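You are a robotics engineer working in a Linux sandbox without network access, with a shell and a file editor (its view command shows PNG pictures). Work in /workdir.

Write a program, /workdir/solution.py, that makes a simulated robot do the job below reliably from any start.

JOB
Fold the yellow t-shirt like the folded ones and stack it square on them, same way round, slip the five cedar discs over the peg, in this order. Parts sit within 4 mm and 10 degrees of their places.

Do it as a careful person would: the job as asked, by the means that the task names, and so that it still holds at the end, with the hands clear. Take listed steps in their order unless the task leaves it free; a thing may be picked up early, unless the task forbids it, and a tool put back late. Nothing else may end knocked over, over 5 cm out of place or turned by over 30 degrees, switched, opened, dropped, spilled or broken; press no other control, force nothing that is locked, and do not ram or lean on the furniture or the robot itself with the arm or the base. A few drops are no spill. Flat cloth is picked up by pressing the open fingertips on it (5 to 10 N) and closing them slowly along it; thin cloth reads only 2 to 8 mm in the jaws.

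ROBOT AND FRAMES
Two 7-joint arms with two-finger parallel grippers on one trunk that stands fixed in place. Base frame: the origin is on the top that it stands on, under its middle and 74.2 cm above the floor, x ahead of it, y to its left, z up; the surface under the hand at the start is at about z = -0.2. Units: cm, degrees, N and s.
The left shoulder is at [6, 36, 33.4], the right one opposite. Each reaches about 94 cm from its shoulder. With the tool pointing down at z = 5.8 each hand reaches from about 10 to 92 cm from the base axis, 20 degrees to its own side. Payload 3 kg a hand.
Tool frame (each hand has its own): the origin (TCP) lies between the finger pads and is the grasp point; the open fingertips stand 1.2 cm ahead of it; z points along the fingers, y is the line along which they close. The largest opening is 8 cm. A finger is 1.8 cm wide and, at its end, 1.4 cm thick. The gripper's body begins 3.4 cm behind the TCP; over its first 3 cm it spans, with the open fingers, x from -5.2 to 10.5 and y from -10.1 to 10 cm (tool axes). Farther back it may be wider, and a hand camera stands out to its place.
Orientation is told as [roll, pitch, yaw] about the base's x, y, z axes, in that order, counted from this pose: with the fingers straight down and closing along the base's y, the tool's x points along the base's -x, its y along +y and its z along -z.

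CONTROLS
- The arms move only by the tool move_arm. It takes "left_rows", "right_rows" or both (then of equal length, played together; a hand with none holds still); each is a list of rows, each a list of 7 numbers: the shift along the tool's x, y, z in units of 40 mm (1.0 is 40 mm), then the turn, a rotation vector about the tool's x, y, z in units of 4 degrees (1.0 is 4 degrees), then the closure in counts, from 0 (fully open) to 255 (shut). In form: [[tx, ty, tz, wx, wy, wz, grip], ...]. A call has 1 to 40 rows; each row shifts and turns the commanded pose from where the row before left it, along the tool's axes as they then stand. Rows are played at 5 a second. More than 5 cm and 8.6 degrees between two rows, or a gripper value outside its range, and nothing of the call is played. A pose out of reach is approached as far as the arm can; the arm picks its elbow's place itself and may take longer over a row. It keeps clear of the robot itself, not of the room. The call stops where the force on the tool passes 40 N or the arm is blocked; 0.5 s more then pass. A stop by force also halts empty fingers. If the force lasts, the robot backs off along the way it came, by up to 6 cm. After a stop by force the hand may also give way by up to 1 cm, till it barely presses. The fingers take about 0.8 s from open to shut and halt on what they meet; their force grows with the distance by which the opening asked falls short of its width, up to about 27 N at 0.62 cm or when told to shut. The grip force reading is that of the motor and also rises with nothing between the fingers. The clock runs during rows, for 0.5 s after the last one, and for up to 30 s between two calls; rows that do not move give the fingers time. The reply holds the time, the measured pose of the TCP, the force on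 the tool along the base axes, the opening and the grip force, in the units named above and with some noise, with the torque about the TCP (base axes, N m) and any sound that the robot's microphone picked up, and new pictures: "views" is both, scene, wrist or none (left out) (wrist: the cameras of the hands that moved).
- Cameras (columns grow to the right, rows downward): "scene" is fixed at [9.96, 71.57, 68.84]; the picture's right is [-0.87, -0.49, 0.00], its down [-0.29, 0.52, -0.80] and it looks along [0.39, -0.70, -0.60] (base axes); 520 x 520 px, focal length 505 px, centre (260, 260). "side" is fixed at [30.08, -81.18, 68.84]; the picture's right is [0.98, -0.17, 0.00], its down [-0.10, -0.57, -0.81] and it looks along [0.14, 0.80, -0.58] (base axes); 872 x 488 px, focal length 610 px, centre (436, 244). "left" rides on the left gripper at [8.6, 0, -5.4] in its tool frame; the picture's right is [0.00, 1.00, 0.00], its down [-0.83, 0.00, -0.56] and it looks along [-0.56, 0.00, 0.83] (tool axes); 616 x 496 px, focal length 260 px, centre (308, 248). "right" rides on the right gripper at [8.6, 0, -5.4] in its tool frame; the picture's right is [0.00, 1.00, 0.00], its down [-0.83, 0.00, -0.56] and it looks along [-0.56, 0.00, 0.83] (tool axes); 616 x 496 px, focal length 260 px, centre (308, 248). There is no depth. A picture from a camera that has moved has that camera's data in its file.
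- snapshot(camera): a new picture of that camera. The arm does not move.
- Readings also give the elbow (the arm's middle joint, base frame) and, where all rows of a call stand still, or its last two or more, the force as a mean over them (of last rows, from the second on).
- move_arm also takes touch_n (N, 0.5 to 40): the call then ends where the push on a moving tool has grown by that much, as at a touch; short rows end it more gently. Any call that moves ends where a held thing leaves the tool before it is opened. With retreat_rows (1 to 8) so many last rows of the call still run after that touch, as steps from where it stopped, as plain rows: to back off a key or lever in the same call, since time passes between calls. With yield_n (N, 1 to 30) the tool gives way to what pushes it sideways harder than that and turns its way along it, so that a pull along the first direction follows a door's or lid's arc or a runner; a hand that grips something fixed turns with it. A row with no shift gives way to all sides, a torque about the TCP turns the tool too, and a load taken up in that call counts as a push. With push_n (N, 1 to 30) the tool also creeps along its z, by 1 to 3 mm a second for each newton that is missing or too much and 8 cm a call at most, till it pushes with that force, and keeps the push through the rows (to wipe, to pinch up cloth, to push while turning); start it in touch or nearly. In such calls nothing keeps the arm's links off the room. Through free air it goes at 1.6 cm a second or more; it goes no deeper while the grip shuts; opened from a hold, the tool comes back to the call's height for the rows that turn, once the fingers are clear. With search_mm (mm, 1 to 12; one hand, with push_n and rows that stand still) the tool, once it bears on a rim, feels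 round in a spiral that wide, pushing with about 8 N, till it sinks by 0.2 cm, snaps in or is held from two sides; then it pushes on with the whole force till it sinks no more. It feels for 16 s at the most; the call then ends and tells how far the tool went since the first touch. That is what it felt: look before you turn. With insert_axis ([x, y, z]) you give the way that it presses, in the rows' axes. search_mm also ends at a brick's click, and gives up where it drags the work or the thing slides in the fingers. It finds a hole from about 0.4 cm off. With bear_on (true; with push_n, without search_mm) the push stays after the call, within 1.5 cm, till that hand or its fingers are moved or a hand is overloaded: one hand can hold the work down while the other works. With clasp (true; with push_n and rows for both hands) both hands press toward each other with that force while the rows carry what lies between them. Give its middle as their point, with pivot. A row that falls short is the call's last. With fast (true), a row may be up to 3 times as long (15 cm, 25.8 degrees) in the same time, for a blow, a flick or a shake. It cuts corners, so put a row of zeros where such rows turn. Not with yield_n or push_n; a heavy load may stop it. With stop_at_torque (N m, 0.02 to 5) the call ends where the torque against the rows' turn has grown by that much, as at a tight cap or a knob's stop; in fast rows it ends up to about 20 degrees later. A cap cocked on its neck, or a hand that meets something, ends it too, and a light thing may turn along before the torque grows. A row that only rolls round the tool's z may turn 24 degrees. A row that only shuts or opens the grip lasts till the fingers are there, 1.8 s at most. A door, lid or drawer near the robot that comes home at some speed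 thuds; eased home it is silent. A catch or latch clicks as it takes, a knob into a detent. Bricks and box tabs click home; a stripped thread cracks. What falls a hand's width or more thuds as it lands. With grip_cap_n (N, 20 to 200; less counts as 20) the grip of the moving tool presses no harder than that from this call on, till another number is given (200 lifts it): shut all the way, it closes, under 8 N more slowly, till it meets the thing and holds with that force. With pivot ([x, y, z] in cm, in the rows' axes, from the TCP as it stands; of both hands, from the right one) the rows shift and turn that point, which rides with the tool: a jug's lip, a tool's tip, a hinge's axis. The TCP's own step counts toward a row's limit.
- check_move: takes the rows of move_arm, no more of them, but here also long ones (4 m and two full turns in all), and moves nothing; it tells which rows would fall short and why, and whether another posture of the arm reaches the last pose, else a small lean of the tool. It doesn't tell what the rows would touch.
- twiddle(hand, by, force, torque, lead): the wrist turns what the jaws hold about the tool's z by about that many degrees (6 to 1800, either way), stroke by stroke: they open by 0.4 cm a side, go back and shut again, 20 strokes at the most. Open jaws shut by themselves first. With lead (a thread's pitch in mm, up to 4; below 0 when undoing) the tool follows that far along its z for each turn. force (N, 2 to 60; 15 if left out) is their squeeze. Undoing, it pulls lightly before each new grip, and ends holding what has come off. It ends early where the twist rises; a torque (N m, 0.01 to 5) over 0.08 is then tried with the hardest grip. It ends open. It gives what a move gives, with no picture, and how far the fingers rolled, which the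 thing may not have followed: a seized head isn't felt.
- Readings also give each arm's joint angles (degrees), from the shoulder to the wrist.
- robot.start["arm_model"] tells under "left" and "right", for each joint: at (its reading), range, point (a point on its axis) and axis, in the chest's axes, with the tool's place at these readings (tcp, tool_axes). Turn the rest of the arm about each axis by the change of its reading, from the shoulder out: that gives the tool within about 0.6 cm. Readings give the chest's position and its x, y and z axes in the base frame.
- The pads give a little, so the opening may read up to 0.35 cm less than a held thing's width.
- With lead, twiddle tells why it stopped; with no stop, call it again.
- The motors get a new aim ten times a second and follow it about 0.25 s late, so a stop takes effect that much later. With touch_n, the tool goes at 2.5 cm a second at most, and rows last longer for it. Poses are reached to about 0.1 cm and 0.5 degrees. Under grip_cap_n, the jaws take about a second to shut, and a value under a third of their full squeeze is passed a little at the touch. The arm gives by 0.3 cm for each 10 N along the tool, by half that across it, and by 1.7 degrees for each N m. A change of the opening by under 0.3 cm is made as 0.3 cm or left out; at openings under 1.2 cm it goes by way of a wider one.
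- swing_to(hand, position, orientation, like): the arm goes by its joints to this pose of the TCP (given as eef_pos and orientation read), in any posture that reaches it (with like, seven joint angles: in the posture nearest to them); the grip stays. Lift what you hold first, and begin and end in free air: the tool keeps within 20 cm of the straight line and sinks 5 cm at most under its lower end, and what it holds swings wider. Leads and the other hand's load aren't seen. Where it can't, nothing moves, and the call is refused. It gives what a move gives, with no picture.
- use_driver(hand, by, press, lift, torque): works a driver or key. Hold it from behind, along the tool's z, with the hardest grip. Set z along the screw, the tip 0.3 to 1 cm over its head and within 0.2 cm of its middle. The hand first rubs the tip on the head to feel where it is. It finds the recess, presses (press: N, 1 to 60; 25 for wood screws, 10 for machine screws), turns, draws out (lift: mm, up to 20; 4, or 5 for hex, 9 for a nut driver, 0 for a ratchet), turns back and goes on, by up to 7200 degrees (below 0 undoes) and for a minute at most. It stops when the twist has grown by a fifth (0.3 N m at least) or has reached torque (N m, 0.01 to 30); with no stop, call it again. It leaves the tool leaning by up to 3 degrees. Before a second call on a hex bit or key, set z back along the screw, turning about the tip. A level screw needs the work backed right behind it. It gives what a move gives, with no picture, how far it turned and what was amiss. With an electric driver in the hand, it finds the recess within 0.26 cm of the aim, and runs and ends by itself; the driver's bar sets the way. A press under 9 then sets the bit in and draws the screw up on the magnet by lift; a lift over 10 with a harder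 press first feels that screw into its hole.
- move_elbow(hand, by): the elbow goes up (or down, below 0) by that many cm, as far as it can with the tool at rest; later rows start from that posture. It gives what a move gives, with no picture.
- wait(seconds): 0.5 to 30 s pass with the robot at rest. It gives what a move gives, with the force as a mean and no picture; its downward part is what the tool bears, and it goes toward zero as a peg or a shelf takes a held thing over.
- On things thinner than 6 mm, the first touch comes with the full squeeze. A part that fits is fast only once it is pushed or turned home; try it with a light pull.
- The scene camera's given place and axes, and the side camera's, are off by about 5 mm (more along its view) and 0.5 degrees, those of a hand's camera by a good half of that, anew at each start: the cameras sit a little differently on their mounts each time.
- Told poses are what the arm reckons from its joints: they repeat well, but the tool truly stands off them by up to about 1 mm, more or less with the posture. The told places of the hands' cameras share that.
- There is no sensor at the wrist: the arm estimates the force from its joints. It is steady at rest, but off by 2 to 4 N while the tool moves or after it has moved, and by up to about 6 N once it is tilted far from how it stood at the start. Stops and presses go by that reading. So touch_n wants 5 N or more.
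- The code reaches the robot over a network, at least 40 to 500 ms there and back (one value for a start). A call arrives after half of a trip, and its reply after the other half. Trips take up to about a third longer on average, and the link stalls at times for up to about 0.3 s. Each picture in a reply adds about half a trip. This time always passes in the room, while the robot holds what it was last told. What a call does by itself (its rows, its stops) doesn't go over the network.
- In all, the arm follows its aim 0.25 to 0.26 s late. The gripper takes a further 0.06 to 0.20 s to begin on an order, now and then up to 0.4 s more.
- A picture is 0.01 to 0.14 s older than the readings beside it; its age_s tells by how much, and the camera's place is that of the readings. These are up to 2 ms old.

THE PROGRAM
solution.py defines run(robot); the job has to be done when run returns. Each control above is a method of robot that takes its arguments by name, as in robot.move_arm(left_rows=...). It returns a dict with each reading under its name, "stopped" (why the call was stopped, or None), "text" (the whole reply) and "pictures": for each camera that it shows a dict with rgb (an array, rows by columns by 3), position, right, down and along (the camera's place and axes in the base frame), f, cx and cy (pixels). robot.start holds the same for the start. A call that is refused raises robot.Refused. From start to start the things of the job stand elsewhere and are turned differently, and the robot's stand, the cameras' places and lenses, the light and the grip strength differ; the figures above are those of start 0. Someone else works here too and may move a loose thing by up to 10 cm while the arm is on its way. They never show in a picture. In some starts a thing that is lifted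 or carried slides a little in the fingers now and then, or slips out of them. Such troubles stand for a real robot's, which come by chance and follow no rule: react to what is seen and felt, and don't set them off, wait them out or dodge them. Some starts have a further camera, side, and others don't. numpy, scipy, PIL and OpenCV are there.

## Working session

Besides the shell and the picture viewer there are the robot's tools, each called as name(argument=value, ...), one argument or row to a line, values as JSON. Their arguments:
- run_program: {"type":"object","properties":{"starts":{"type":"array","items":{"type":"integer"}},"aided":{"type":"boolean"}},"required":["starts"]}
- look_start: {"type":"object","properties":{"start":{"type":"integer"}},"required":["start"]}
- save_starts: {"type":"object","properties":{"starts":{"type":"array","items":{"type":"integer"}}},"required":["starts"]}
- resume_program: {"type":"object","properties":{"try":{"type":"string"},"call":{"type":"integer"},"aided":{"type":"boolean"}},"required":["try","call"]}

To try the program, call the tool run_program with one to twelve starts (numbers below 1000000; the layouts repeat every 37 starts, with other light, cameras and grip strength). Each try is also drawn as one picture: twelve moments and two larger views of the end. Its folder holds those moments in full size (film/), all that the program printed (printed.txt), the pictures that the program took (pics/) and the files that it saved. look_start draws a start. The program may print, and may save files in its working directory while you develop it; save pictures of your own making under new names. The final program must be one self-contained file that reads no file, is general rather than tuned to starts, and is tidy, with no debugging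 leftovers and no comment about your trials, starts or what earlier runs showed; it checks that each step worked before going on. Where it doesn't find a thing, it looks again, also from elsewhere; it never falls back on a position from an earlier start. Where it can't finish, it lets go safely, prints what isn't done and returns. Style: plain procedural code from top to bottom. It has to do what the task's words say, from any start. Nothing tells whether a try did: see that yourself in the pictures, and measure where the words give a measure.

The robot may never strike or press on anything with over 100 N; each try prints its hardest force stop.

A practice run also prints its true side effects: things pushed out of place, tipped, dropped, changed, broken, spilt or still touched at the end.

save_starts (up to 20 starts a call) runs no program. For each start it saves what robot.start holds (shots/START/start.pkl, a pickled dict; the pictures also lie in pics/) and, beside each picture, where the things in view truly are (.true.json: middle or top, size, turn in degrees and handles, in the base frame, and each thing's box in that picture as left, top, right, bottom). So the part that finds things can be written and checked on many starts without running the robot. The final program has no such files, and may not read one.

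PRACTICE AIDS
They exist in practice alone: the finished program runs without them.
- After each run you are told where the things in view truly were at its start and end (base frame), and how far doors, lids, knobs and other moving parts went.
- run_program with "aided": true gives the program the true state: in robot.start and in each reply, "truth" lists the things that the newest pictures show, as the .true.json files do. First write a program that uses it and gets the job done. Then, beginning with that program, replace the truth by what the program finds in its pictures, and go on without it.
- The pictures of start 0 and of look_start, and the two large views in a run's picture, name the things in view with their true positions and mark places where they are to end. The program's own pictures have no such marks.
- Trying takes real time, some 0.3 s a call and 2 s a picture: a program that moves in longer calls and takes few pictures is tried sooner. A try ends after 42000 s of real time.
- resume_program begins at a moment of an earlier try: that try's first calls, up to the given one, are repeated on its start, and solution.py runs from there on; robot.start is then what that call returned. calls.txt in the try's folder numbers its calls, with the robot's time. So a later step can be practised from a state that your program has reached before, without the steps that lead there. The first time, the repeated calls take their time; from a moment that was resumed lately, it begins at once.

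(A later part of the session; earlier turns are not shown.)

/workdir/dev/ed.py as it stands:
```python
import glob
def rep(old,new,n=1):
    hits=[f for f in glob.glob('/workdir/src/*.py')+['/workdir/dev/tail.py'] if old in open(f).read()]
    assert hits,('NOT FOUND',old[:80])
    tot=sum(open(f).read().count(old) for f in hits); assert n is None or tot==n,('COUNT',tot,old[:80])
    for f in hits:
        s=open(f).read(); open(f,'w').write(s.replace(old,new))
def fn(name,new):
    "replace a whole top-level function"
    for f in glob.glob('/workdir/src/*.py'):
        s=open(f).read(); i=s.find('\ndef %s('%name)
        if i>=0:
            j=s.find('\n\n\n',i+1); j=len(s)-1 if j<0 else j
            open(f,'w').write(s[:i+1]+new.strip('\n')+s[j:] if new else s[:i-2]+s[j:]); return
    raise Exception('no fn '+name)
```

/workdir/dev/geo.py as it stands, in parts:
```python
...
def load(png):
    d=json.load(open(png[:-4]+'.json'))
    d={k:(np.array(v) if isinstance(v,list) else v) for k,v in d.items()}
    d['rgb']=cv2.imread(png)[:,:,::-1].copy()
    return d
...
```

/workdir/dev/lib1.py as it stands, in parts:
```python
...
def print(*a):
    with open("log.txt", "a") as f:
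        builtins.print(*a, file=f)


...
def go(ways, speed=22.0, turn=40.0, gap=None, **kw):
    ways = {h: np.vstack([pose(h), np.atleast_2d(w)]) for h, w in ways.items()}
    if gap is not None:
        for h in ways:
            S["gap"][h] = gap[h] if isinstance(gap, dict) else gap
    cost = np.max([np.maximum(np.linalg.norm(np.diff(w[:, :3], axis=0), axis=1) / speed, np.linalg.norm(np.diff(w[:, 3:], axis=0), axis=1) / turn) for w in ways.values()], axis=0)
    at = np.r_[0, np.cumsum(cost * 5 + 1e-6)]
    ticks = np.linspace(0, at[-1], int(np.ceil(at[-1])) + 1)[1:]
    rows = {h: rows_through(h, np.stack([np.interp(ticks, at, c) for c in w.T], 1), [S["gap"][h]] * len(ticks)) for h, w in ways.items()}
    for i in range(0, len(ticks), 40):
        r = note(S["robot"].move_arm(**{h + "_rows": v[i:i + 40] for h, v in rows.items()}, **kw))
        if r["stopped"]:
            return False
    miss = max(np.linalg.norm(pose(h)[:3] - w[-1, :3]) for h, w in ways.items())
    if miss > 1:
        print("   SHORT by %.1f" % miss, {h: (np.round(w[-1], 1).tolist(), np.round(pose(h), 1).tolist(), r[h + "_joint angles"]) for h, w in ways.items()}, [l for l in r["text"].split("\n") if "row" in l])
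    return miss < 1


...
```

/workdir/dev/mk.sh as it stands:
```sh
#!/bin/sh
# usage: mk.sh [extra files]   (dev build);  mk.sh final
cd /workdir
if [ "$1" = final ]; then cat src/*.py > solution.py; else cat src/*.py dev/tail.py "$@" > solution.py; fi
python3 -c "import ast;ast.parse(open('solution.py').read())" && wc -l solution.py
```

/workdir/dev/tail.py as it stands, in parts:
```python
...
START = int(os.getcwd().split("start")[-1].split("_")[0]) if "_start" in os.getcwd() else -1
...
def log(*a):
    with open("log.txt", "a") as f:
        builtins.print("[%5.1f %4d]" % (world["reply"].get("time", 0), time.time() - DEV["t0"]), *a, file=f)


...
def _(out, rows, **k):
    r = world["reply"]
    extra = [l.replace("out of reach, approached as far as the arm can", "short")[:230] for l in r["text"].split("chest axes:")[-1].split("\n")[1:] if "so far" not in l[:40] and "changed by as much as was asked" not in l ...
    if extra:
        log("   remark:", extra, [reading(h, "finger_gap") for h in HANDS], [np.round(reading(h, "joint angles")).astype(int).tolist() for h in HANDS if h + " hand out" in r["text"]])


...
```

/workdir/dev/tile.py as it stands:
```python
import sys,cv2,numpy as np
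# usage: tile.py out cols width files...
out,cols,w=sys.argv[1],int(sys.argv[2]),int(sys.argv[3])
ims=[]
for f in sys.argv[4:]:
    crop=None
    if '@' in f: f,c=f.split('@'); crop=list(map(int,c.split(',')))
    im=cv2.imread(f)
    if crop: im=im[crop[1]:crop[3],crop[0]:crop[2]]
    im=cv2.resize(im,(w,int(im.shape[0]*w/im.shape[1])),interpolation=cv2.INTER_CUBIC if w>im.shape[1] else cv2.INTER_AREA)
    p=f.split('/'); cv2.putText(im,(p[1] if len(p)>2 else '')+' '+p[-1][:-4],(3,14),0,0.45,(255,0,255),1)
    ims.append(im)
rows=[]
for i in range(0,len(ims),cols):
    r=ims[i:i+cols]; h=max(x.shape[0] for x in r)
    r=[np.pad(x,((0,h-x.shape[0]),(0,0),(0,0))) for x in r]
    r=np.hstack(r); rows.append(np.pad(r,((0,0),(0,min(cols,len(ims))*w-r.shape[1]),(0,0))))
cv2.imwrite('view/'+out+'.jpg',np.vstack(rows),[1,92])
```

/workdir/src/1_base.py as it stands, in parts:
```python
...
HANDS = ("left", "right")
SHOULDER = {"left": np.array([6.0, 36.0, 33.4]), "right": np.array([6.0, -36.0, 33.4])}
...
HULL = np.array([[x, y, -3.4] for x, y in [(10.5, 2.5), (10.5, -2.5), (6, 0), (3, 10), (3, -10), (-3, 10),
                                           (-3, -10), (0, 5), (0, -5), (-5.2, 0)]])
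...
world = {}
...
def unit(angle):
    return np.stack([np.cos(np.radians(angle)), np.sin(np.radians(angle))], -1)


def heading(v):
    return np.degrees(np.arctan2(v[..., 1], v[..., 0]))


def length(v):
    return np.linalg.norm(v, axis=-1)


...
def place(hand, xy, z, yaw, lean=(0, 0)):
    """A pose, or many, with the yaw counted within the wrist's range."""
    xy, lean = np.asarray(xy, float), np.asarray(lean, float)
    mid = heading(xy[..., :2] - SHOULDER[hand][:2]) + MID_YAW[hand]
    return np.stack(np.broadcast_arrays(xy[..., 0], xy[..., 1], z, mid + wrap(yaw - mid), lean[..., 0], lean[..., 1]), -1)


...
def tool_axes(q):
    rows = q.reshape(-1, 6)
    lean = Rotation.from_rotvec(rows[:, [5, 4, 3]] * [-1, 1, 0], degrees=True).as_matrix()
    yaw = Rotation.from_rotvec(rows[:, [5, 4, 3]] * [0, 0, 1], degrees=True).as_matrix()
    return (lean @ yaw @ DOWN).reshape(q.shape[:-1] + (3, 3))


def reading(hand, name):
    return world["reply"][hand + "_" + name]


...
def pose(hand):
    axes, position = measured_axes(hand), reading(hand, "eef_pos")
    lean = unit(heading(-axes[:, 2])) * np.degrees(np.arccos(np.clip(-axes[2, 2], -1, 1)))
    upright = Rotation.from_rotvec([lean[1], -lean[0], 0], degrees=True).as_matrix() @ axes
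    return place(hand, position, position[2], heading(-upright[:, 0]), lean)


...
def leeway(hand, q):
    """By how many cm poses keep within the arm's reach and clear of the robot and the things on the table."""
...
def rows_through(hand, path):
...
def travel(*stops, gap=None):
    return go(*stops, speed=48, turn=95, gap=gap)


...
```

```bash
cd /workdir; head -50 runs/016_start0/log.txt | cut -c1-260
```

```text
[  3.6    5]    find_peg [36.84, 20.15, 10.0]
[  3.6    5] look o01 area 304 whole (0.21, 9.8)
[ 11.3   11]    touch True z 1.03 [45.95, -3.94] [-1.7, -1.1, 0.3] 3.02
[ 18.0   18] survey True z -0.19 [55.4, 21.5] 7.0 [21.9, 18.3] work [56.3, -21.0] 6.0 {'centre': [55.0, 21.5, 3.7], 'yaw': 97.0} [-0.2, 9.4]
[ 21.1   21] look o02 area 306 whole (0.21, 10.0)
[ 25.4   26]    find_peg [36.57, 20.41, 10.0]
[ 28.4   29]    find_peg [36.53, 19.81, 10.0]
[ 29.5   30]    find_peg [36.46, 19.78, 10.0]
[ 35.6   37]    touch True z 10.81 [36.51, 20.06] [-0.1, 1.0, 2.2] 0.0
[ 38.4   43] locate_peg True [36.52, 20.1, 9.41] {'centre': [50.8, 21.6, 4.6], 'yaw': 96.0, 'foot_top_z': [-0.2, 9.4]}
[ 40.3   45]    discs [[28.5, 6.9], [27.9, 13.4], [27.3, 19.8], [22.7, 28.7], [30.2, -2.9]] err [0.3, 0.5, 0.7, 0.9, 0.2]
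[ 40.3   46] plan_grasp ('right', [30.2, -2.9, 1.3, 0.0, 0.0, 0.0], 3.8)
[ 42.3   48]    discs [[28.4, 6.3], [29.8, -3.3], [27.8, 12.5]] err [0.9, 0.7, 1.3]
[ 47.0   53]    touch True z 2.01 [29.82, -3.2] [-0.9, 0.7, 1.8] 5.4
[ 54.8   65]    touch True z 2.15 [45.96, -3.9] [-0.6, 0.2, 0.2] 3.8
[ 57.9   68]    fetch_disc True [8.0, 5.99]
[ 60.1   71]    discs [[47.0, -4.3], [29.2, 7.4], [28.5, 13.9], [27.8, 20.5]] err [0.5, 0.5, 0.5, 0.5]
[ 64.7   74]    touch False z 1.36 [47.03, -4.39] [-1.8, 1.6, 1.0] 6.49
[ 70.5   80]    grip_centred True [8.0, 3.48]
[ 76.3   91]    touch False z 9.47 [36.47, 20.08] [-1.5, 0.3, 3.2] 3.48
[ 78.8   96]    touch False z 6.85 [36.46, 20.1] [-0.2, 2.0, 1.5] 3.48
[ 81.1   98]    slip_over_peg True [8.0, 5.49]
[ 83.0  100]    discs [[27.8, 13.3], [28.5, 6.9], [27.2, 19.8], [22.7, 28.6]] err [0.5, 0.4, 0.7, 1.0]
[ 83.0  100] plan_grasp ('right', [28.5, 6.9, 1.3, 110.0, -0.0, 0.0], 3.8)
[ 85.8  103]    discs [[28.6, 13.3], [29.1, 6.9], [27.9, 19.6]] err [0.8, 0.6, 1.0]
[ 90.4  108]    touch True z 2.03 [29.19, 7.02] [-2.2, 0.0, 2.3] 5.38
[ 97.4  122]    touch True z 1.40 [46.07, -3.96] [-1.4, -0.3, 0.7] 3.48
[ 99.7  124]    fetch_disc True [8.0, 5.98]
[101.0  126]    discs [[46.5, -3.9], [28.5, 13.9], [27.9, 20.5], [38.8, 8.6]] err [0.7, 0.5, 0.6, 11.9]
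[105.6  130]    touch False z 1.48 [46.63, -3.86] [0.0, 0.5, 0.1] 6.47
[111.5  136]    grip_centred True [8.0, 3.56]
[117.4  144]    touch False z 9.33 [36.5, 20.11] [-0.3, 0.5, 1.8] 3.56
[119.7  148]    touch False z 6.91 [36.48, 20.11] [-1.2, 1.4, 1.1] 3.56
[121.8  150]    slip_over_peg True [8.0, 5.46]
[123.7  152]    discs [[27.8, 13.3], [27.2, 19.7], [22.7, 28.6], [36.5, 20.1]] err [0.5, 0.7, 1.0, 0.1]
[123.7  152] plan_grasp ('right', [27.8, 13.3, 1.3, 80.0, 0.0, 0.0], 3.8)
[126.0  155]    discs [[27.7, 19.6], [28.3, 13.3]] err [0.9, 0.6]
[130.7  160]    touch True z 2.01 [28.35, 13.3] [-0.1, 0.3, 1.3] 5.36
[138.2  173]    touch True z 1.46 [46.02, -3.97] [-1.6, -1.6, 2.9] 3.47
[140.6  175]    fetch_disc True [8.0, 5.97]
[142.0  177]    discs [[46.7, -3.7], [27.9, 20.4]] err [0.6, 0.5]
[146.6  180]    touch False z 1.39 [46.64, -3.78] [-1.8, 2.2, 0.7] 6.47
[152.4  186]    grip_centred True [8.0, 3.56]
[158.1  197]    touch False z 9.28 [36.54, 20.2] [-1.3, 0.2, 0.7] 3.56
[160.4  201]    touch False z 6.92 [36.57, 20.13] [-1.4, -0.6, 0.1] 3.56
[162.5  204]    slip_over_peg True [8.0, 5.46]
[164.6  207]    discs [[27.2, 19.7], [22.7, 28.6], [36.5, 20.1]] err [0.7, 1.0, 0.0]
[164.6  207] plan_grasp ('right', [27.2, 19.7, 1.3, 220.0, 0.0, -0.0], 3.3)
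[168.4  210]    discs [[27.5, 20.9], [23.2, 29.5]] err [0.5, 0.5]
[173.2  215]    touch True z 2.02 [27.43, 21.02] [-1.1, 0.4, 0.3] 5.36
```

```bash
cd /workdir; for s in 32 26 370; do echo == $s; grep -v "discs \[\|touch \|find_peg\|True \[" runs/016_start$s/log.txt | tail -n +4 | sed 's/hand out of reach, approached as far as the arm can//; s/the commanded pose now lies.*//' | awk '{k=substr($0,13,50); if(!(k in s)){s[k]=1; print}}' | head -26 | cut -c1-250; done
```

```text
== 32
[ 31.3   34]    remark: ['stopped in row 10 (right hand): the force on the tool passed its limit at 84 N (the readings are from after the stop); the commanded pose is now the measured one'] [7.99, 0.0] []
[ 33.0   37]    remark: ['stopped in row 5 (right hand): the force on the tool passed its limit at 44 N (the readings are from after the stop); the commanded pose is now the measured one'] [7.99, 0.0] []
[ 33.9   38]    remark: ['stopped in row 2 (right hand): the force on the tool passed its limit at 64 N (the readings are from after the stop); the commanded pose is now the measured one'] [7.99, 0.0] []
[ 41.4   51] locate_peg False [22.53, -2.82, 10.0] {'centre': [36.6, -2.9, 4.5], 'yaw': 88.0, 'foot_top_z': [-0.3, 9.3]}
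[ 59.9   88] plan_grasp None
[ 59.9   88] plan_grasp ('left', [13.9, -12.2, 1.2, -250.0, -0.0, 0.0], 1.9)
[112.7  160]    remark: ['stopped in row 8 (right hand): it sank and bears again, or is held from two sides; the commanded pose is now the measured one'] [7.99, 3.48] []
[121.2  189] plan_grasp ('left', [12.7, -7.2, 1.2, -200.0, -0.0, 0.0], 1.9)
[177.9  283] plan_grasp ('left', [9.7, 0.1, 1.2, -140.0, 0.0, -0.0], 0.5)
[190.0  290]    remark: ["stopped in row 8 (left hand): the arm was blocked (arm near the robot's body); the commanded pose is now the measured one"] [5.38, 7.97] []
[195.1  294]    fetch_disc False [5.4, 7.97]
[202.8  342] plan_grasp ('left', [11.7, 7.6, 1.2, -130.0, -7.7, -9.2], 2.4)
[264.0  431] plan_grasp ('left', [3.8, -6.6, 1.2, -250.0, 6.8, -18.8], -1.5)
[455.2  785]    thread_discs 4 [7.97, 7.99]
== 26
[ 51.7   57] plan_grasp ('right', [17.1, -3.4, 0.9, 220.0, 0.0, -0.0], 3.2)
[ 92.0  100]    grip_centred False [8.0, 6.46]
[ 94.5  103] plan_grasp ('right', [16.1, 5.3, 0.9, 150.0, -0.0, 0.0], 1.9)
[142.9  165] plan_grasp ('right', [16.2, 13.1, 0.9, 0.0, 0.0, 0.0], 2.6)
[189.5  227]    remark: ['stopped in row 8 (right hand): it sank and bears again, or is held from two sides; the commanded pose is now the measured one'] [8.0, 3.58] []
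[196.1  245] plan_grasp ('right', [13.3, 20.3, 0.9, 130.0, 18.4, -0.2], 0.5)
[214.3  257]    fetch_disc False [8.0, 5.38]
[222.8  266] plan_grasp ('left', [13.4, 20.3, 0.9, -110.0, -12.3, -33.8], 0.4)
[258.0  303]    GO FAILED {'right': ([31.0, -10.0, 11.8, 136.1, 0.0, 0.0], [30.8, -38.6, 21.1, 104.3, 0.1, -0.1], 4.8, [-10.6, -62.5, 42.7])}
[258.0  303]    grip_centred False [8.0, 7.97]
[273.2  334] plan_grasp None
[603.8  747]    thread_discs 2 [8.0, 7.97]
== 370
[ 37.9   39]    remark: ['stopped in row 9 (right hand): the force on the tool passed its limit at 40 N (the readings are from after the stop); the commanded pose is now the measured one'] [8.0, 0.0] []
[ 46.1   51] plan_grasp ('left', [11.7, -19.6, 1.4, -130.0, 7.7, 9.2], 2.5)
[100.3  116] plan_grasp ('left', [10.1, -9.4, 1.4, -210.0, 10.4, -6.0], 2.4)
[172.5  268] plan_grasp ('right', [9.4, -2.7, 1.4, 190.0, 0.0, -0.0], 0.1)
[227.3  357]    remark: ['stopped in row 8 (right hand): it sank and bears again, or is held from two sides; the commanded pose is now the measured one'] [8.0, 3.48] []
[237.9  386] plan_grasp None
[355.4  529] plan_grasp ('right', [8.8, 4.0, 1.4, 230.0, 3.0, -18.2], 0.1)
[370.4  542]    fetch_disc False [8.0, 5.36]
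[377.6  548]    GO FAILED {'right': ([19.5, -0.6, 28.6, 5.5, 34.0, 3.3], [9.7, 1.3, 14.1, 227.5, 3.2, -17.7], 10.1, [30.9, -39.6, 54.3])}
[708.8 1006]    thread_discs 3 [8.0, 7.96]
```

```bash
cd /workdir; sed -n 4,24p runs/016_start32/log.txt | cut -c1-220; echo; awk '$0~/^\[ *(7[5-9]|8[0-9]|9[0-4]|19[6-9]|2[0-7][0-9])\./' runs/016_start26/log.txt | cut -c1-230 | head -30; python3 dev/tile.py a 4 470 runs/016_start32/film/01* runs/016_start32/film/06* runs/016_start26/film/05* runs/016_start370/film/06*; grep -c remark runs/016*/log.txt
```

```text
[ 14.8   16] survey True z -0.29 [41.2, -4.0] -1.5 [21.8, 18.3] work [36.3, -45.8] -2.5 {'centre': [40.7, -3.6, 3.6], 'yaw': 89.0} [-0.3, 9.3]
[ 17.3   19] look o02 area 320 whole (0.22, 10.0)
[ 21.6   23]    find_peg [22.3, -2.73, 10.0]
[ 24.4   27]    find_peg [22.22, -2.03, 10.0]
[ 25.5   28]    find_peg [22.19, -2.0, 10.0]
[ 31.3   34]    remark: ['stopped in row 10 (right hand): the force on the tool passed its limit at 84 N (the readings are from after the stop); the commanded pose is now the measured one'] [7.99, 0.0] []
[ 31.3   34]    touch True z 10.79 [22.24, -2.41] [1.8, 0.1, 0.2] 0.0
[ 33.0   37]    remark: ['stopped in row 5 (right hand): the force on the tool passed its limit at 44 N (the readings are from after the stop); the commanded pose is now the measured one'] [7.99, 0.0] []
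[ 33.9   38]    remark: ['stopped in row 2 (right hand): the force on the tool passed its limit at 64 N (the readings are from after the stop); the commanded pose is now the measured one'] [7.99, 0.0] []
[ 33.9   38]    touch True z 10.81 [22.27, -2.43] [0.4, -0.7, 0.1] 0.0
[ 34.8   40]    remark: ['stopped in row 2 (right hand): the force on the tool passed its limit at 57 N (the readings are from after the stop); the commanded pose is now the measured one'] [7.99, 0.0] []
[ 35.8   42]    touch True z 10.79 [22.27, -2.42] [-1.1, -1.0, 0.1] 0.0
[ 37.5   45]    remark: ['stopped in row 5 (right hand): the force on the tool passed its limit at 40 N (the readings are from after the stop); the commanded pose is now the measured one'] [7.99, 0.0] []
[ 38.5   46]    touch True z 10.79 [22.25, -2.42] [0.6, 0.6, 0.1] 0.0
[ 40.2   49]    remark: ['stopped in row 5 (right hand): the force on the tool passed its limit at 47 N (the readings are from after the stop); the commanded pose is now the measured one'] [7.99, 0.0] []
[ 41.4   51] locate_peg False [22.53, -2.82, 10.0] {'centre': [36.6, -2.9, 4.5], 'yaw': 88.0, 'foot_top_z': [-0.3, 9.3]}
[ 42.6   53]    find_peg [22.47, -2.43, 10.0]
[ 45.5   55]    find_peg [22.42, -1.68, 10.0]
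[ 46.5   57]    find_peg [22.41, -1.67, 10.0]
[ 52.3   62]    remark: ['stopped in row 10 (right hand): the force on the tool passed its limit at 110 N (the readings are from after the stop); the commanded pose is now the measured one'] [7.99, 0.38] []
[ 52.3   62]    touch True z 10.81 [22.47, -1.99] [1.3, 0.2, 0.8] 0.38

[ 76.1   87]    discs [[30.6, -11.1], [15.3, 5.3], [15.4, 13.5]] err [0.4, 1.3, 1.4]
[ 81.5   91]    touch False z 1.37 [30.55, -11.1] [-1.2, 1.0, -1.3] 6.5
[ 92.0  100]    grip_centred False [8.0, 6.46]
[ 94.5  103]    discs [[16.1, 5.3], [16.2, 13.1], [13.4, 20.3], [15.1, 28.3]] err [0.5, 0.6, 0.6, 0.8]
[ 94.5  103] plan_grasp ('right', [16.1, 5.3, 0.9, 150.0, -0.0, 0.0], 1.9)
[196.1  237]    discs [[13.3, 20.3], [15.1, 28.3]] err [0.6, 0.7]
[196.1  245] plan_grasp ('right', [13.3, 20.3, 0.9, 130.0, 18.4, -0.2], 0.5)
[206.1  249]    discs [[13.8, 19.4], [15.5, 27.3]] err [0.4, 0.4]
[210.8  253]    touch True z 3.16 [13.81, 19.44] [-0.5, 1.7, 0.2] 5.38
[214.3  257]    fetch_disc False [8.0, 5.38]
[217.1  260]    discs [[13.4, 20.3], [15.1, 28.3]] err [0.6, 0.8]
[222.8  266] plan_grasp ('left', [13.4, 20.3, 0.9, -110.0, -12.3, -33.8], 0.4)
[228.7  272]    discs [[15.4, 27.6], [13.5, 19.5]] err [0.3, 0.4]
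[234.7  277]    touch True z 2.25 [13.58, 19.56] [1.4, 2.9, 0.6] 5.41
[244.6  292]    touch True z 2.39 [31.05, -9.93] [1.3, 2.7, -0.5] 3.49
[247.4  295]    fetch_disc True [5.98, 7.97]
[258.0  303]    GO FAILED {'right': ([31.0, -10.0, 11.8, 136.1, 0.0, 0.0], [30.8, -38.6, 21.1, 104.3, 0.1, -0.1], 4.8, [-10.6, -62.5, 42.7])}
[258.0  303]    grip_centred False [8.0, 7.97]
[260.4  306]    discs [[15.3, 28.3]] err [0.7]
[273.2  334] plan_grasp None
runs/016_start0/log.txt:0
runs/016_start26/log.txt:1
runs/016_start32/log.txt:9
runs/016_start370/log.txt:2
```

View /workdir/view/a.jpg

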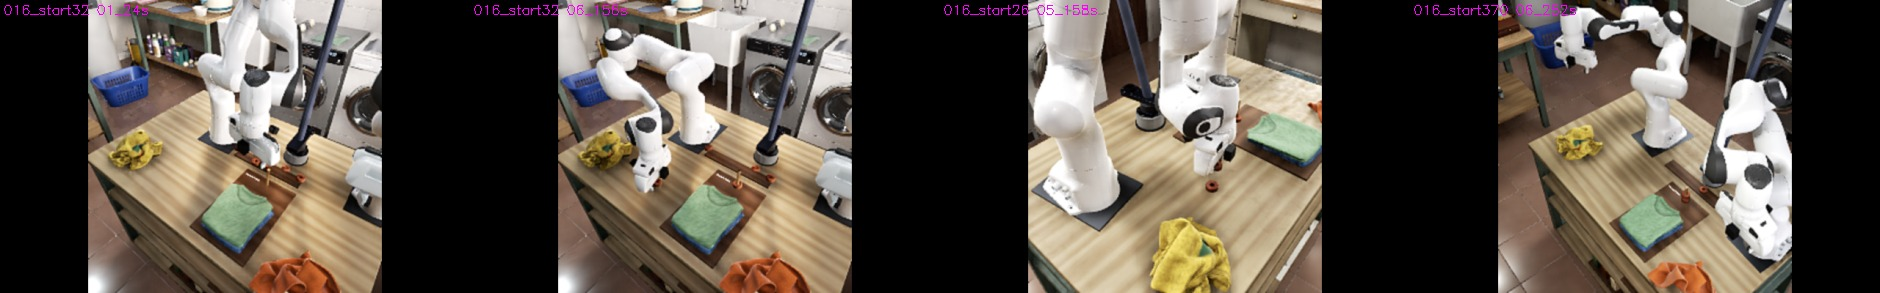

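```bash
cd /workdir
python3 - <<'EOF'
import sys; sys.path.insert(0,'dev')
from ed import *
rep('''for l in r["text"].split("chest axes:")[-1].split("\\n")[1:] if "so far" not in l[:40] and "changed by as much as was asked" not in l]''','''for l in r["text"].split("\\n") if not l.startswith(("left_", "right_", "chest", "time")) and "so far" not in l[:40] and "changed by as much as was asked" not in l]''')
rep('''[:230] for l''','''.split("; the commanded")[0][:150] for l''')
EOF
cat > dev/r3.py <<'EOF'


def run(robot):
    world.update(robot=robot, reply=robot.start, gap=dict.fromkeys(HANDS, 5.5), table_z=0.0, obstacles={})
    hand = "left" if START == 0 else "right"
    other = HANDS[hand == "left"]
    s = 1 if hand == "right" else -1
    data = []
    for az in (0, 35, 70, 105):
        travel({other: place(other, SHOULDER[other][:2] + 38 * unit(s * az), 42, s * az), hand: place(hand, (32, 0), 22, 0)})
        log(az, reading(other, "joint angles"))
        for xy in np.array([(15.6, 27.7), (10.7, 24.1), (18.5, 34), (5, 22)]) * (1, s):
            away = heading(xy - SHOULDER[other][:2])
            for cam in range(-150, 181, 30):
                for off in (-30, 0, 30):
                    yaw = away + cam + 180
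                    qs = place(hand, xy, 1.8, yaw, np.arange(0, 50, 2)[:, None] * unit(away + off))
                    low = (qs[:, None, :3] + HULL @ np.swapaxes(tool_axes(qs), -1, -2))[..., 2].min(-1)
                    q = qs[np.flatnonzero(low > 0.3).max()]
                    r = robot.check_move(**{hand + "_rows": rows_through(hand, np.array([np.r_[pose(hand)[:3], (pose(hand)[3] + q[3]) / 2, 0, 0], q - np.r_[14 * tool_axes(q)[:, 2], 0, 0, 0], q]))})
                    data.append((hand, az, tuple(xy), cam, off, length(q[4:]), leeway(hand, q), r["text"]))
    pickle.dump(data, open("data.pkl", "wb"))
EOF
dev/mk.sh dev/r3.py
```

```text
1338 solution.py
```

run_program(
  starts=[0,18],
  aided=true,
)

```text
start 0: the program ran to its end; ended at 108 s after 580 calls; force stops 0; side effects: none; picture: runs/017_start0/film.png
truly, at the start (base frame, cm): yellow t-shirt middle [60.0, -36.0, 2.8], its own corners (two of the hem, then the upper outer ends) [[56.8, -37.1, 0.6], [59.3, -37.8, -0.1], [65.7, -44.7, -0.1], [57.5, -26.0, -0.1]], the middle of its top edge [64.4, -34.4, 0.0], 21% lying open; cedar disc middle [30.3, -2.8, 1.2], turned 84.0 degrees; cedar disc middle [28.7, 7.2, 1.4], turned 96.0 degrees; cedar disc middle [28.0, 13.8, 1.4], turned 96.0 degrees; cedar disc middle [27.4, 20.4, 1.4], turned 96.0 degrees; cedar disc middle [22.7, 29.6, 1.1], turned 67.0 degrees; folded green t-shirt middle [55.0, 21.5, 3.7], turned 97.0 degrees; folded blue t-shirt middle [55.0, 22.4, 1.6], turned 94.0 degrees; washing board middle [50.8, 21.6, 4.6], turned 96.0 degrees; orange towel middle [59.0, 49.4, 2.3], its own corners [[58.5, 57.5, 0.3], [49.4, 46.6, 1.3], [68.5, 45.3, 0.1], [55.1, 55.1, 5.1]], 24% lying open; cedar board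 middle [28.0, 13.8, 0.2], turned 96.0 degrees
truly, at the end (base frame, cm): yellow t-shirt middle [60.0, -36.0, 2.8], its own corners (two of the hem, then the upper outer ends) [[56.8, -37.1, 0.6], [59.3, -37.8, -0.1], [65.7, -44.7, -0.1], [57.5, -26.0, -0.1]], the middle of its top edge [64.4, -34.4, 0.0], 21% lying open; cedar disc middle [30.3, -2.8, 1.2], turned 84.0 degrees; cedar disc middle [28.7, 7.2, 1.4], turned 96.0 degrees; cedar disc middle [28.0, 13.8, 1.4], turned 96.0 degrees; cedar disc middle [27.4, 20.4, 1.4], turned 96.0 degrees; cedar disc middle [22.7, 29.6, 1.1], turned 67.0 degrees; cedar board middle [28.0, 13.8, 0.2], turned 96.0 degrees; washing board middle [50.8, 21.6, 4.6], turned 96.0 degrees; folded green t-shirt middle [55.0, 21.5, 3.7], turned 97.0 degrees; folded blue t-shirt middle [55.0, 22.4, 1.6], turned 94.0 degrees

start 18: the program ran to its end; ended at 197 s after 580 calls; force stops 0; side effects: none; picture: runs/017_start18/film.png
truly, at the start (base frame, cm): yellow t-shirt middle [49.2, -25.8, 3.0], its own corners (two of the hem, then the upper outer ends) [[46.1, -27.1, 0.8], [48.7, -27.6, 0.1], [55.5, -34.0, 0.1], [45.9, -15.9, 0.1]], the middle of its top edge [53.5, -23.8, 0.1], 21% lying open; cedar disc middle [23.6, 11.5, 1.6], turned 81.0 degrees; cedar disc middle [24.7, 18.0, 1.6], turned 81.0 degrees; cedar disc middle [23.4, 24.4, 1.6], turned 46.0 degrees; cedar disc middle [26.8, 31.1, 1.6], turned 81.0 degrees; cedar disc middle [25.6, 38.4, 1.6], turned -21.0 degrees; orange towel middle [65.0, 50.9, 2.5], its own corners [[66.6, 58.8, 0.5], [55.0, 50.6, 1.4], [73.1, 44.4, 0.3], [62.6, 57.4, 5.3]], 24% lying open; folded green t-shirt middle [53.8, 25.0, 3.9], turned 82.0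 degrees; folded blue t-shirt middle [54.0, 25.8, 1.8], turned 79.0 degrees; washing board middle [49.8, 26.1, 4.8], turned 81.0 degrees
truly, at the end (base frame, cm): yellow t-shirt middle [49.2, -25.8, 3.0], its own corners (two of the hem, then the upper outer ends) [[46.1, -27.1, 0.8], [48.7, -27.6, 0.1], [55.5, -34.0, 0.1], [45.9, -15.9, 0.1]], the middle of its top edge [53.5, -23.8, 0.1], 21% lying open; cedar disc middle [23.6, 11.5, 1.6], turned 81.0 degrees; cedar disc middle [24.7, 18.0, 1.6], turned 81.0 degrees; cedar disc middle [23.4, 24.4, 1.6], turned 46.0 degrees; cedar disc middle [26.8, 31.1, 1.6], turned 81.0 degrees; cedar disc middle [25.6, 38.4, 1.6], turned -21.0 degrees; cedar board middle [25.8, 24.5, 0.4], turned 81.0 degrees; folded green t-shirt middle [53.8, 25.0, 3.9], turned 82.0 degrees; washing board middle [49.8, 26.1, 4.8], turned 81.0 degrees; folded blue t-shirt middle [54.0, 25.8, 1.8], turned 79.0 degrees
```

```bash
cd /workdir; cat runs/017*/log.txt | cut -c1-150; python3 - <<'EOF'
import pickle,re,itertools,numpy as np
D=sum([pickle.load(open('runs/017_start%d/data.pkl'%s,'rb')) for s in (0,18)],[])
def c(t):
    if 'every row' in t: return 'O'
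    if 'another posture' in t: return 'a'
    return '.' 
print(' '*30,' '.join('%3d'%x for x in range(-15,19,3)))
print(' '*30,' '.join('%3d'%x[5] for x in D[1:36:3]))
for k,g in sorted([(k,list(g)) for k,g in itertools.groupby(D,key=lambda x:(x[0],x[2],x[1]))],key=lambda a:a[0]):
    s=''.join(c(x[7]) for x in g); print('%-5s %5.1f %5.1f az %3d %4.1f '%(k[0],*k[1],k[2],max(x[6] for x in g)),' '.join(s[i:i+3] for i in range(0,36,3)))
EOF
```

```text
[  2.2    1]    remark: ["left joints allow a turn about the tool's z of: [260.0, -70.0]", "right joints allow a turn about the tool's z of: [160.0, -
[  2.2    1] 0 [5.4, -32.5, -4.3, 137.1, -2.4, 75.4, 2.4]
[ 28.9   72]    remark: ["left joints allow a turn about the tool's z of: [260.0, -70.0]", "right joints allow a turn about the tool's z of: [180.0, -
[ 28.9   72] 35 [-13.2, -34.3, -17.6, 137.0, -10.1, 76.2, 9.3]
[ 55.9  143]    remark: ["left joints allow a turn about the tool's z of: [260.0, -70.0]", "right joints allow a turn about the tool's z of: [170.0, -
[ 55.9  143] 70 [-31.2, -38.7, -30.4, 136.5, -18.9, 78.7, 17.9]
[ 82.6  210]    remark: ["left joints allow a turn about the tool's z of: [260.0, -70.0]", "right joints allow a turn about the tool's z of: [110.0, -
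[ 82.6  210] 105 [-51.5, -45.6, -40.3, 135.5, -27.8, 83.4, 26.5]
[  2.1    1]    remark: ["left joints allow a turn about the tool's z of: [270.0, -160.0]", "right joints allow a turn about the tool's z of: [70.0, -
[  2.1    1] 0 [-9.0, -33.0, 7.4, 137.3, 4.2, 75.4, -4.0]
[ 51.7   88]    remark: ["left joints allow a turn about the tool's z of: [270.0, -180.0]", "right joints allow a turn about the tool's z of: [70.0, -
[ 51.7   88] 35 [-26.4, -32.8, -7.1, 137.2, -3.9, 75.5, 3.7]
[100.0  172]    remark: ["left joints allow a turn about the tool's z of: [270.0, -170.0]", "right joints allow a turn about the tool's z of: [70.0, -
[100.0  172] 70 [-44.3, -35.3, -20.8, 137.0, -11.9, 76.7, 11.4]
[148.9  253]    remark: ["left joints allow a turn about the tool's z of: [270.0, -140.0]", "right joints allow a turn about the tool's z of: [70.0, -
[148.9  253] 105 [-64.3, -39.7, -31.8, 136.4, -20.1, 79.2, 18.8]
                               -15 -12  -9  -6  -3   0   3   6   9  12  15  18
                                34  26  26  26  26  24  26  26  26  26  34  46
left    5.0 -22.0 az   0 -2.4  ..a ... ... ... OOa OOa OO. ... ... ... a.. .a.
left    5.0 -22.0 az  35 -2.4  ..a ... ... ... OOa OOa OO. ... ... ... a.. .a.
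left    5.0 -22.0 az  70 -2.4  ..a ... ... ... OOa OOa OO. ... ... ... a.. .a.
left    5.0 -22.0 az 105 -2.4  ..a ... ... ... OOa OOa ... ... ... ... a.. .a.
left   10.7 -24.1 az   0 -0.3  ... ... ... ... ... ... ... ... ... ... ... ...
left   10.7 -24.1 az  35 -0.3  ... ... ... ... ... ... ... ... ... ... ... ...
left   10.7 -24.1 az  70 -0.3  ... ... ... ... ... ... ... ... ... ... ... ...
left   10.7 -24.1 az 105 -0.3  ... ... ... ... ... ... ... ... ... ... ... ...
left   15.6 -27.7 az   0  0.1  ... ... ... ... ... ... ... ... ... ... ... ...
left   15.6 -27.7 az  35  0.1  ... ... ... ... ... ... ... ... ... ... ... ...
left   15.6 -27.7 az  70  0.1  ... ... ... ... ... ... ... ... ... ... ... ...
left   15.6 -27.7 az 105  0.1  ... ... ... ... ... ... ... ... ... ... ... ...
left   18.5 -34.0 az   0  0.1  ... ... ... ... ... ... ... ... ... ... ... ...
left   18.5 -34.0 az  35  0.1  ... ... ... ... ... ... ... ... ... ... ... ...
left   18.5 -34.0 az  70  0.1  ... ... ... ... ... ... ... ... ... ... ... ...
left   18.5 -34.0 az 105  0.1  ... ... ... ... ... ... ... ... ... ... ... ...
right   5.0  22.0 az   0 -2.4  ..a ... ... ... .OO aOO aOO ... ... ... a.. .a.
right   5.0  22.0 az  35 -2.4  ..a ... ... ... .OO aOO aOO ... ... ... a.. .a.
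right   5.0  22.0 az  70 -2.4  ..a ... ... ... .OO aOO aOO ... ... ... a.. .a.
right   5.0  22.0 az 105 -2.4  ..a ... ... ... .OO aOO aOO ... ... ... a.. .a.
right  10.7  24.1 az   0 -0.3  ... ... ... ... ... ... ... ... ... ... ... ...
right  10.7  24.1 az  35 -0.3  ... ... ... ... ... ... ... ... ... ... ... ...
right  10.7  24.1 az  70 -0.3  ... ... ... ... ... ... ... ... ... ... ... ...
right  10.7  24.1 az 105 -0.3  ... ... ... ... ... ... ... ... ... ... ... ...
right  15.6  27.7 az   0  0.1  ... ... ... ... ... ... ... ... ... ... ... ...
right  15.6  27.7 az  35  0.1  ... ... ... ... ... ... ... ... ... ... ... ...
right  15.6  27.7 az  70  0.1  ... ... ... ... ... ... ... ... ... ... ... ...
right  15.6  27.7 az 105  0.1  ... ... ... ... ... ... ... ... ... ... ... ...
right  18.5  34.0 az   0  0.1  ... ... ... ... ... ... ... ... ... ... ... ...
right  18.5  34.0 az  35  0.1  ... ... ... ... ... ... ... ... ... ... ... ...
right  18.5  34.0 az  70  0.1  ... ... ... ... ... ... ... ... ... ... ... ...
right  18.5  34.0 az 105  0.1  ... ... ... ... ... ... ... ... ... ... ... ...
```

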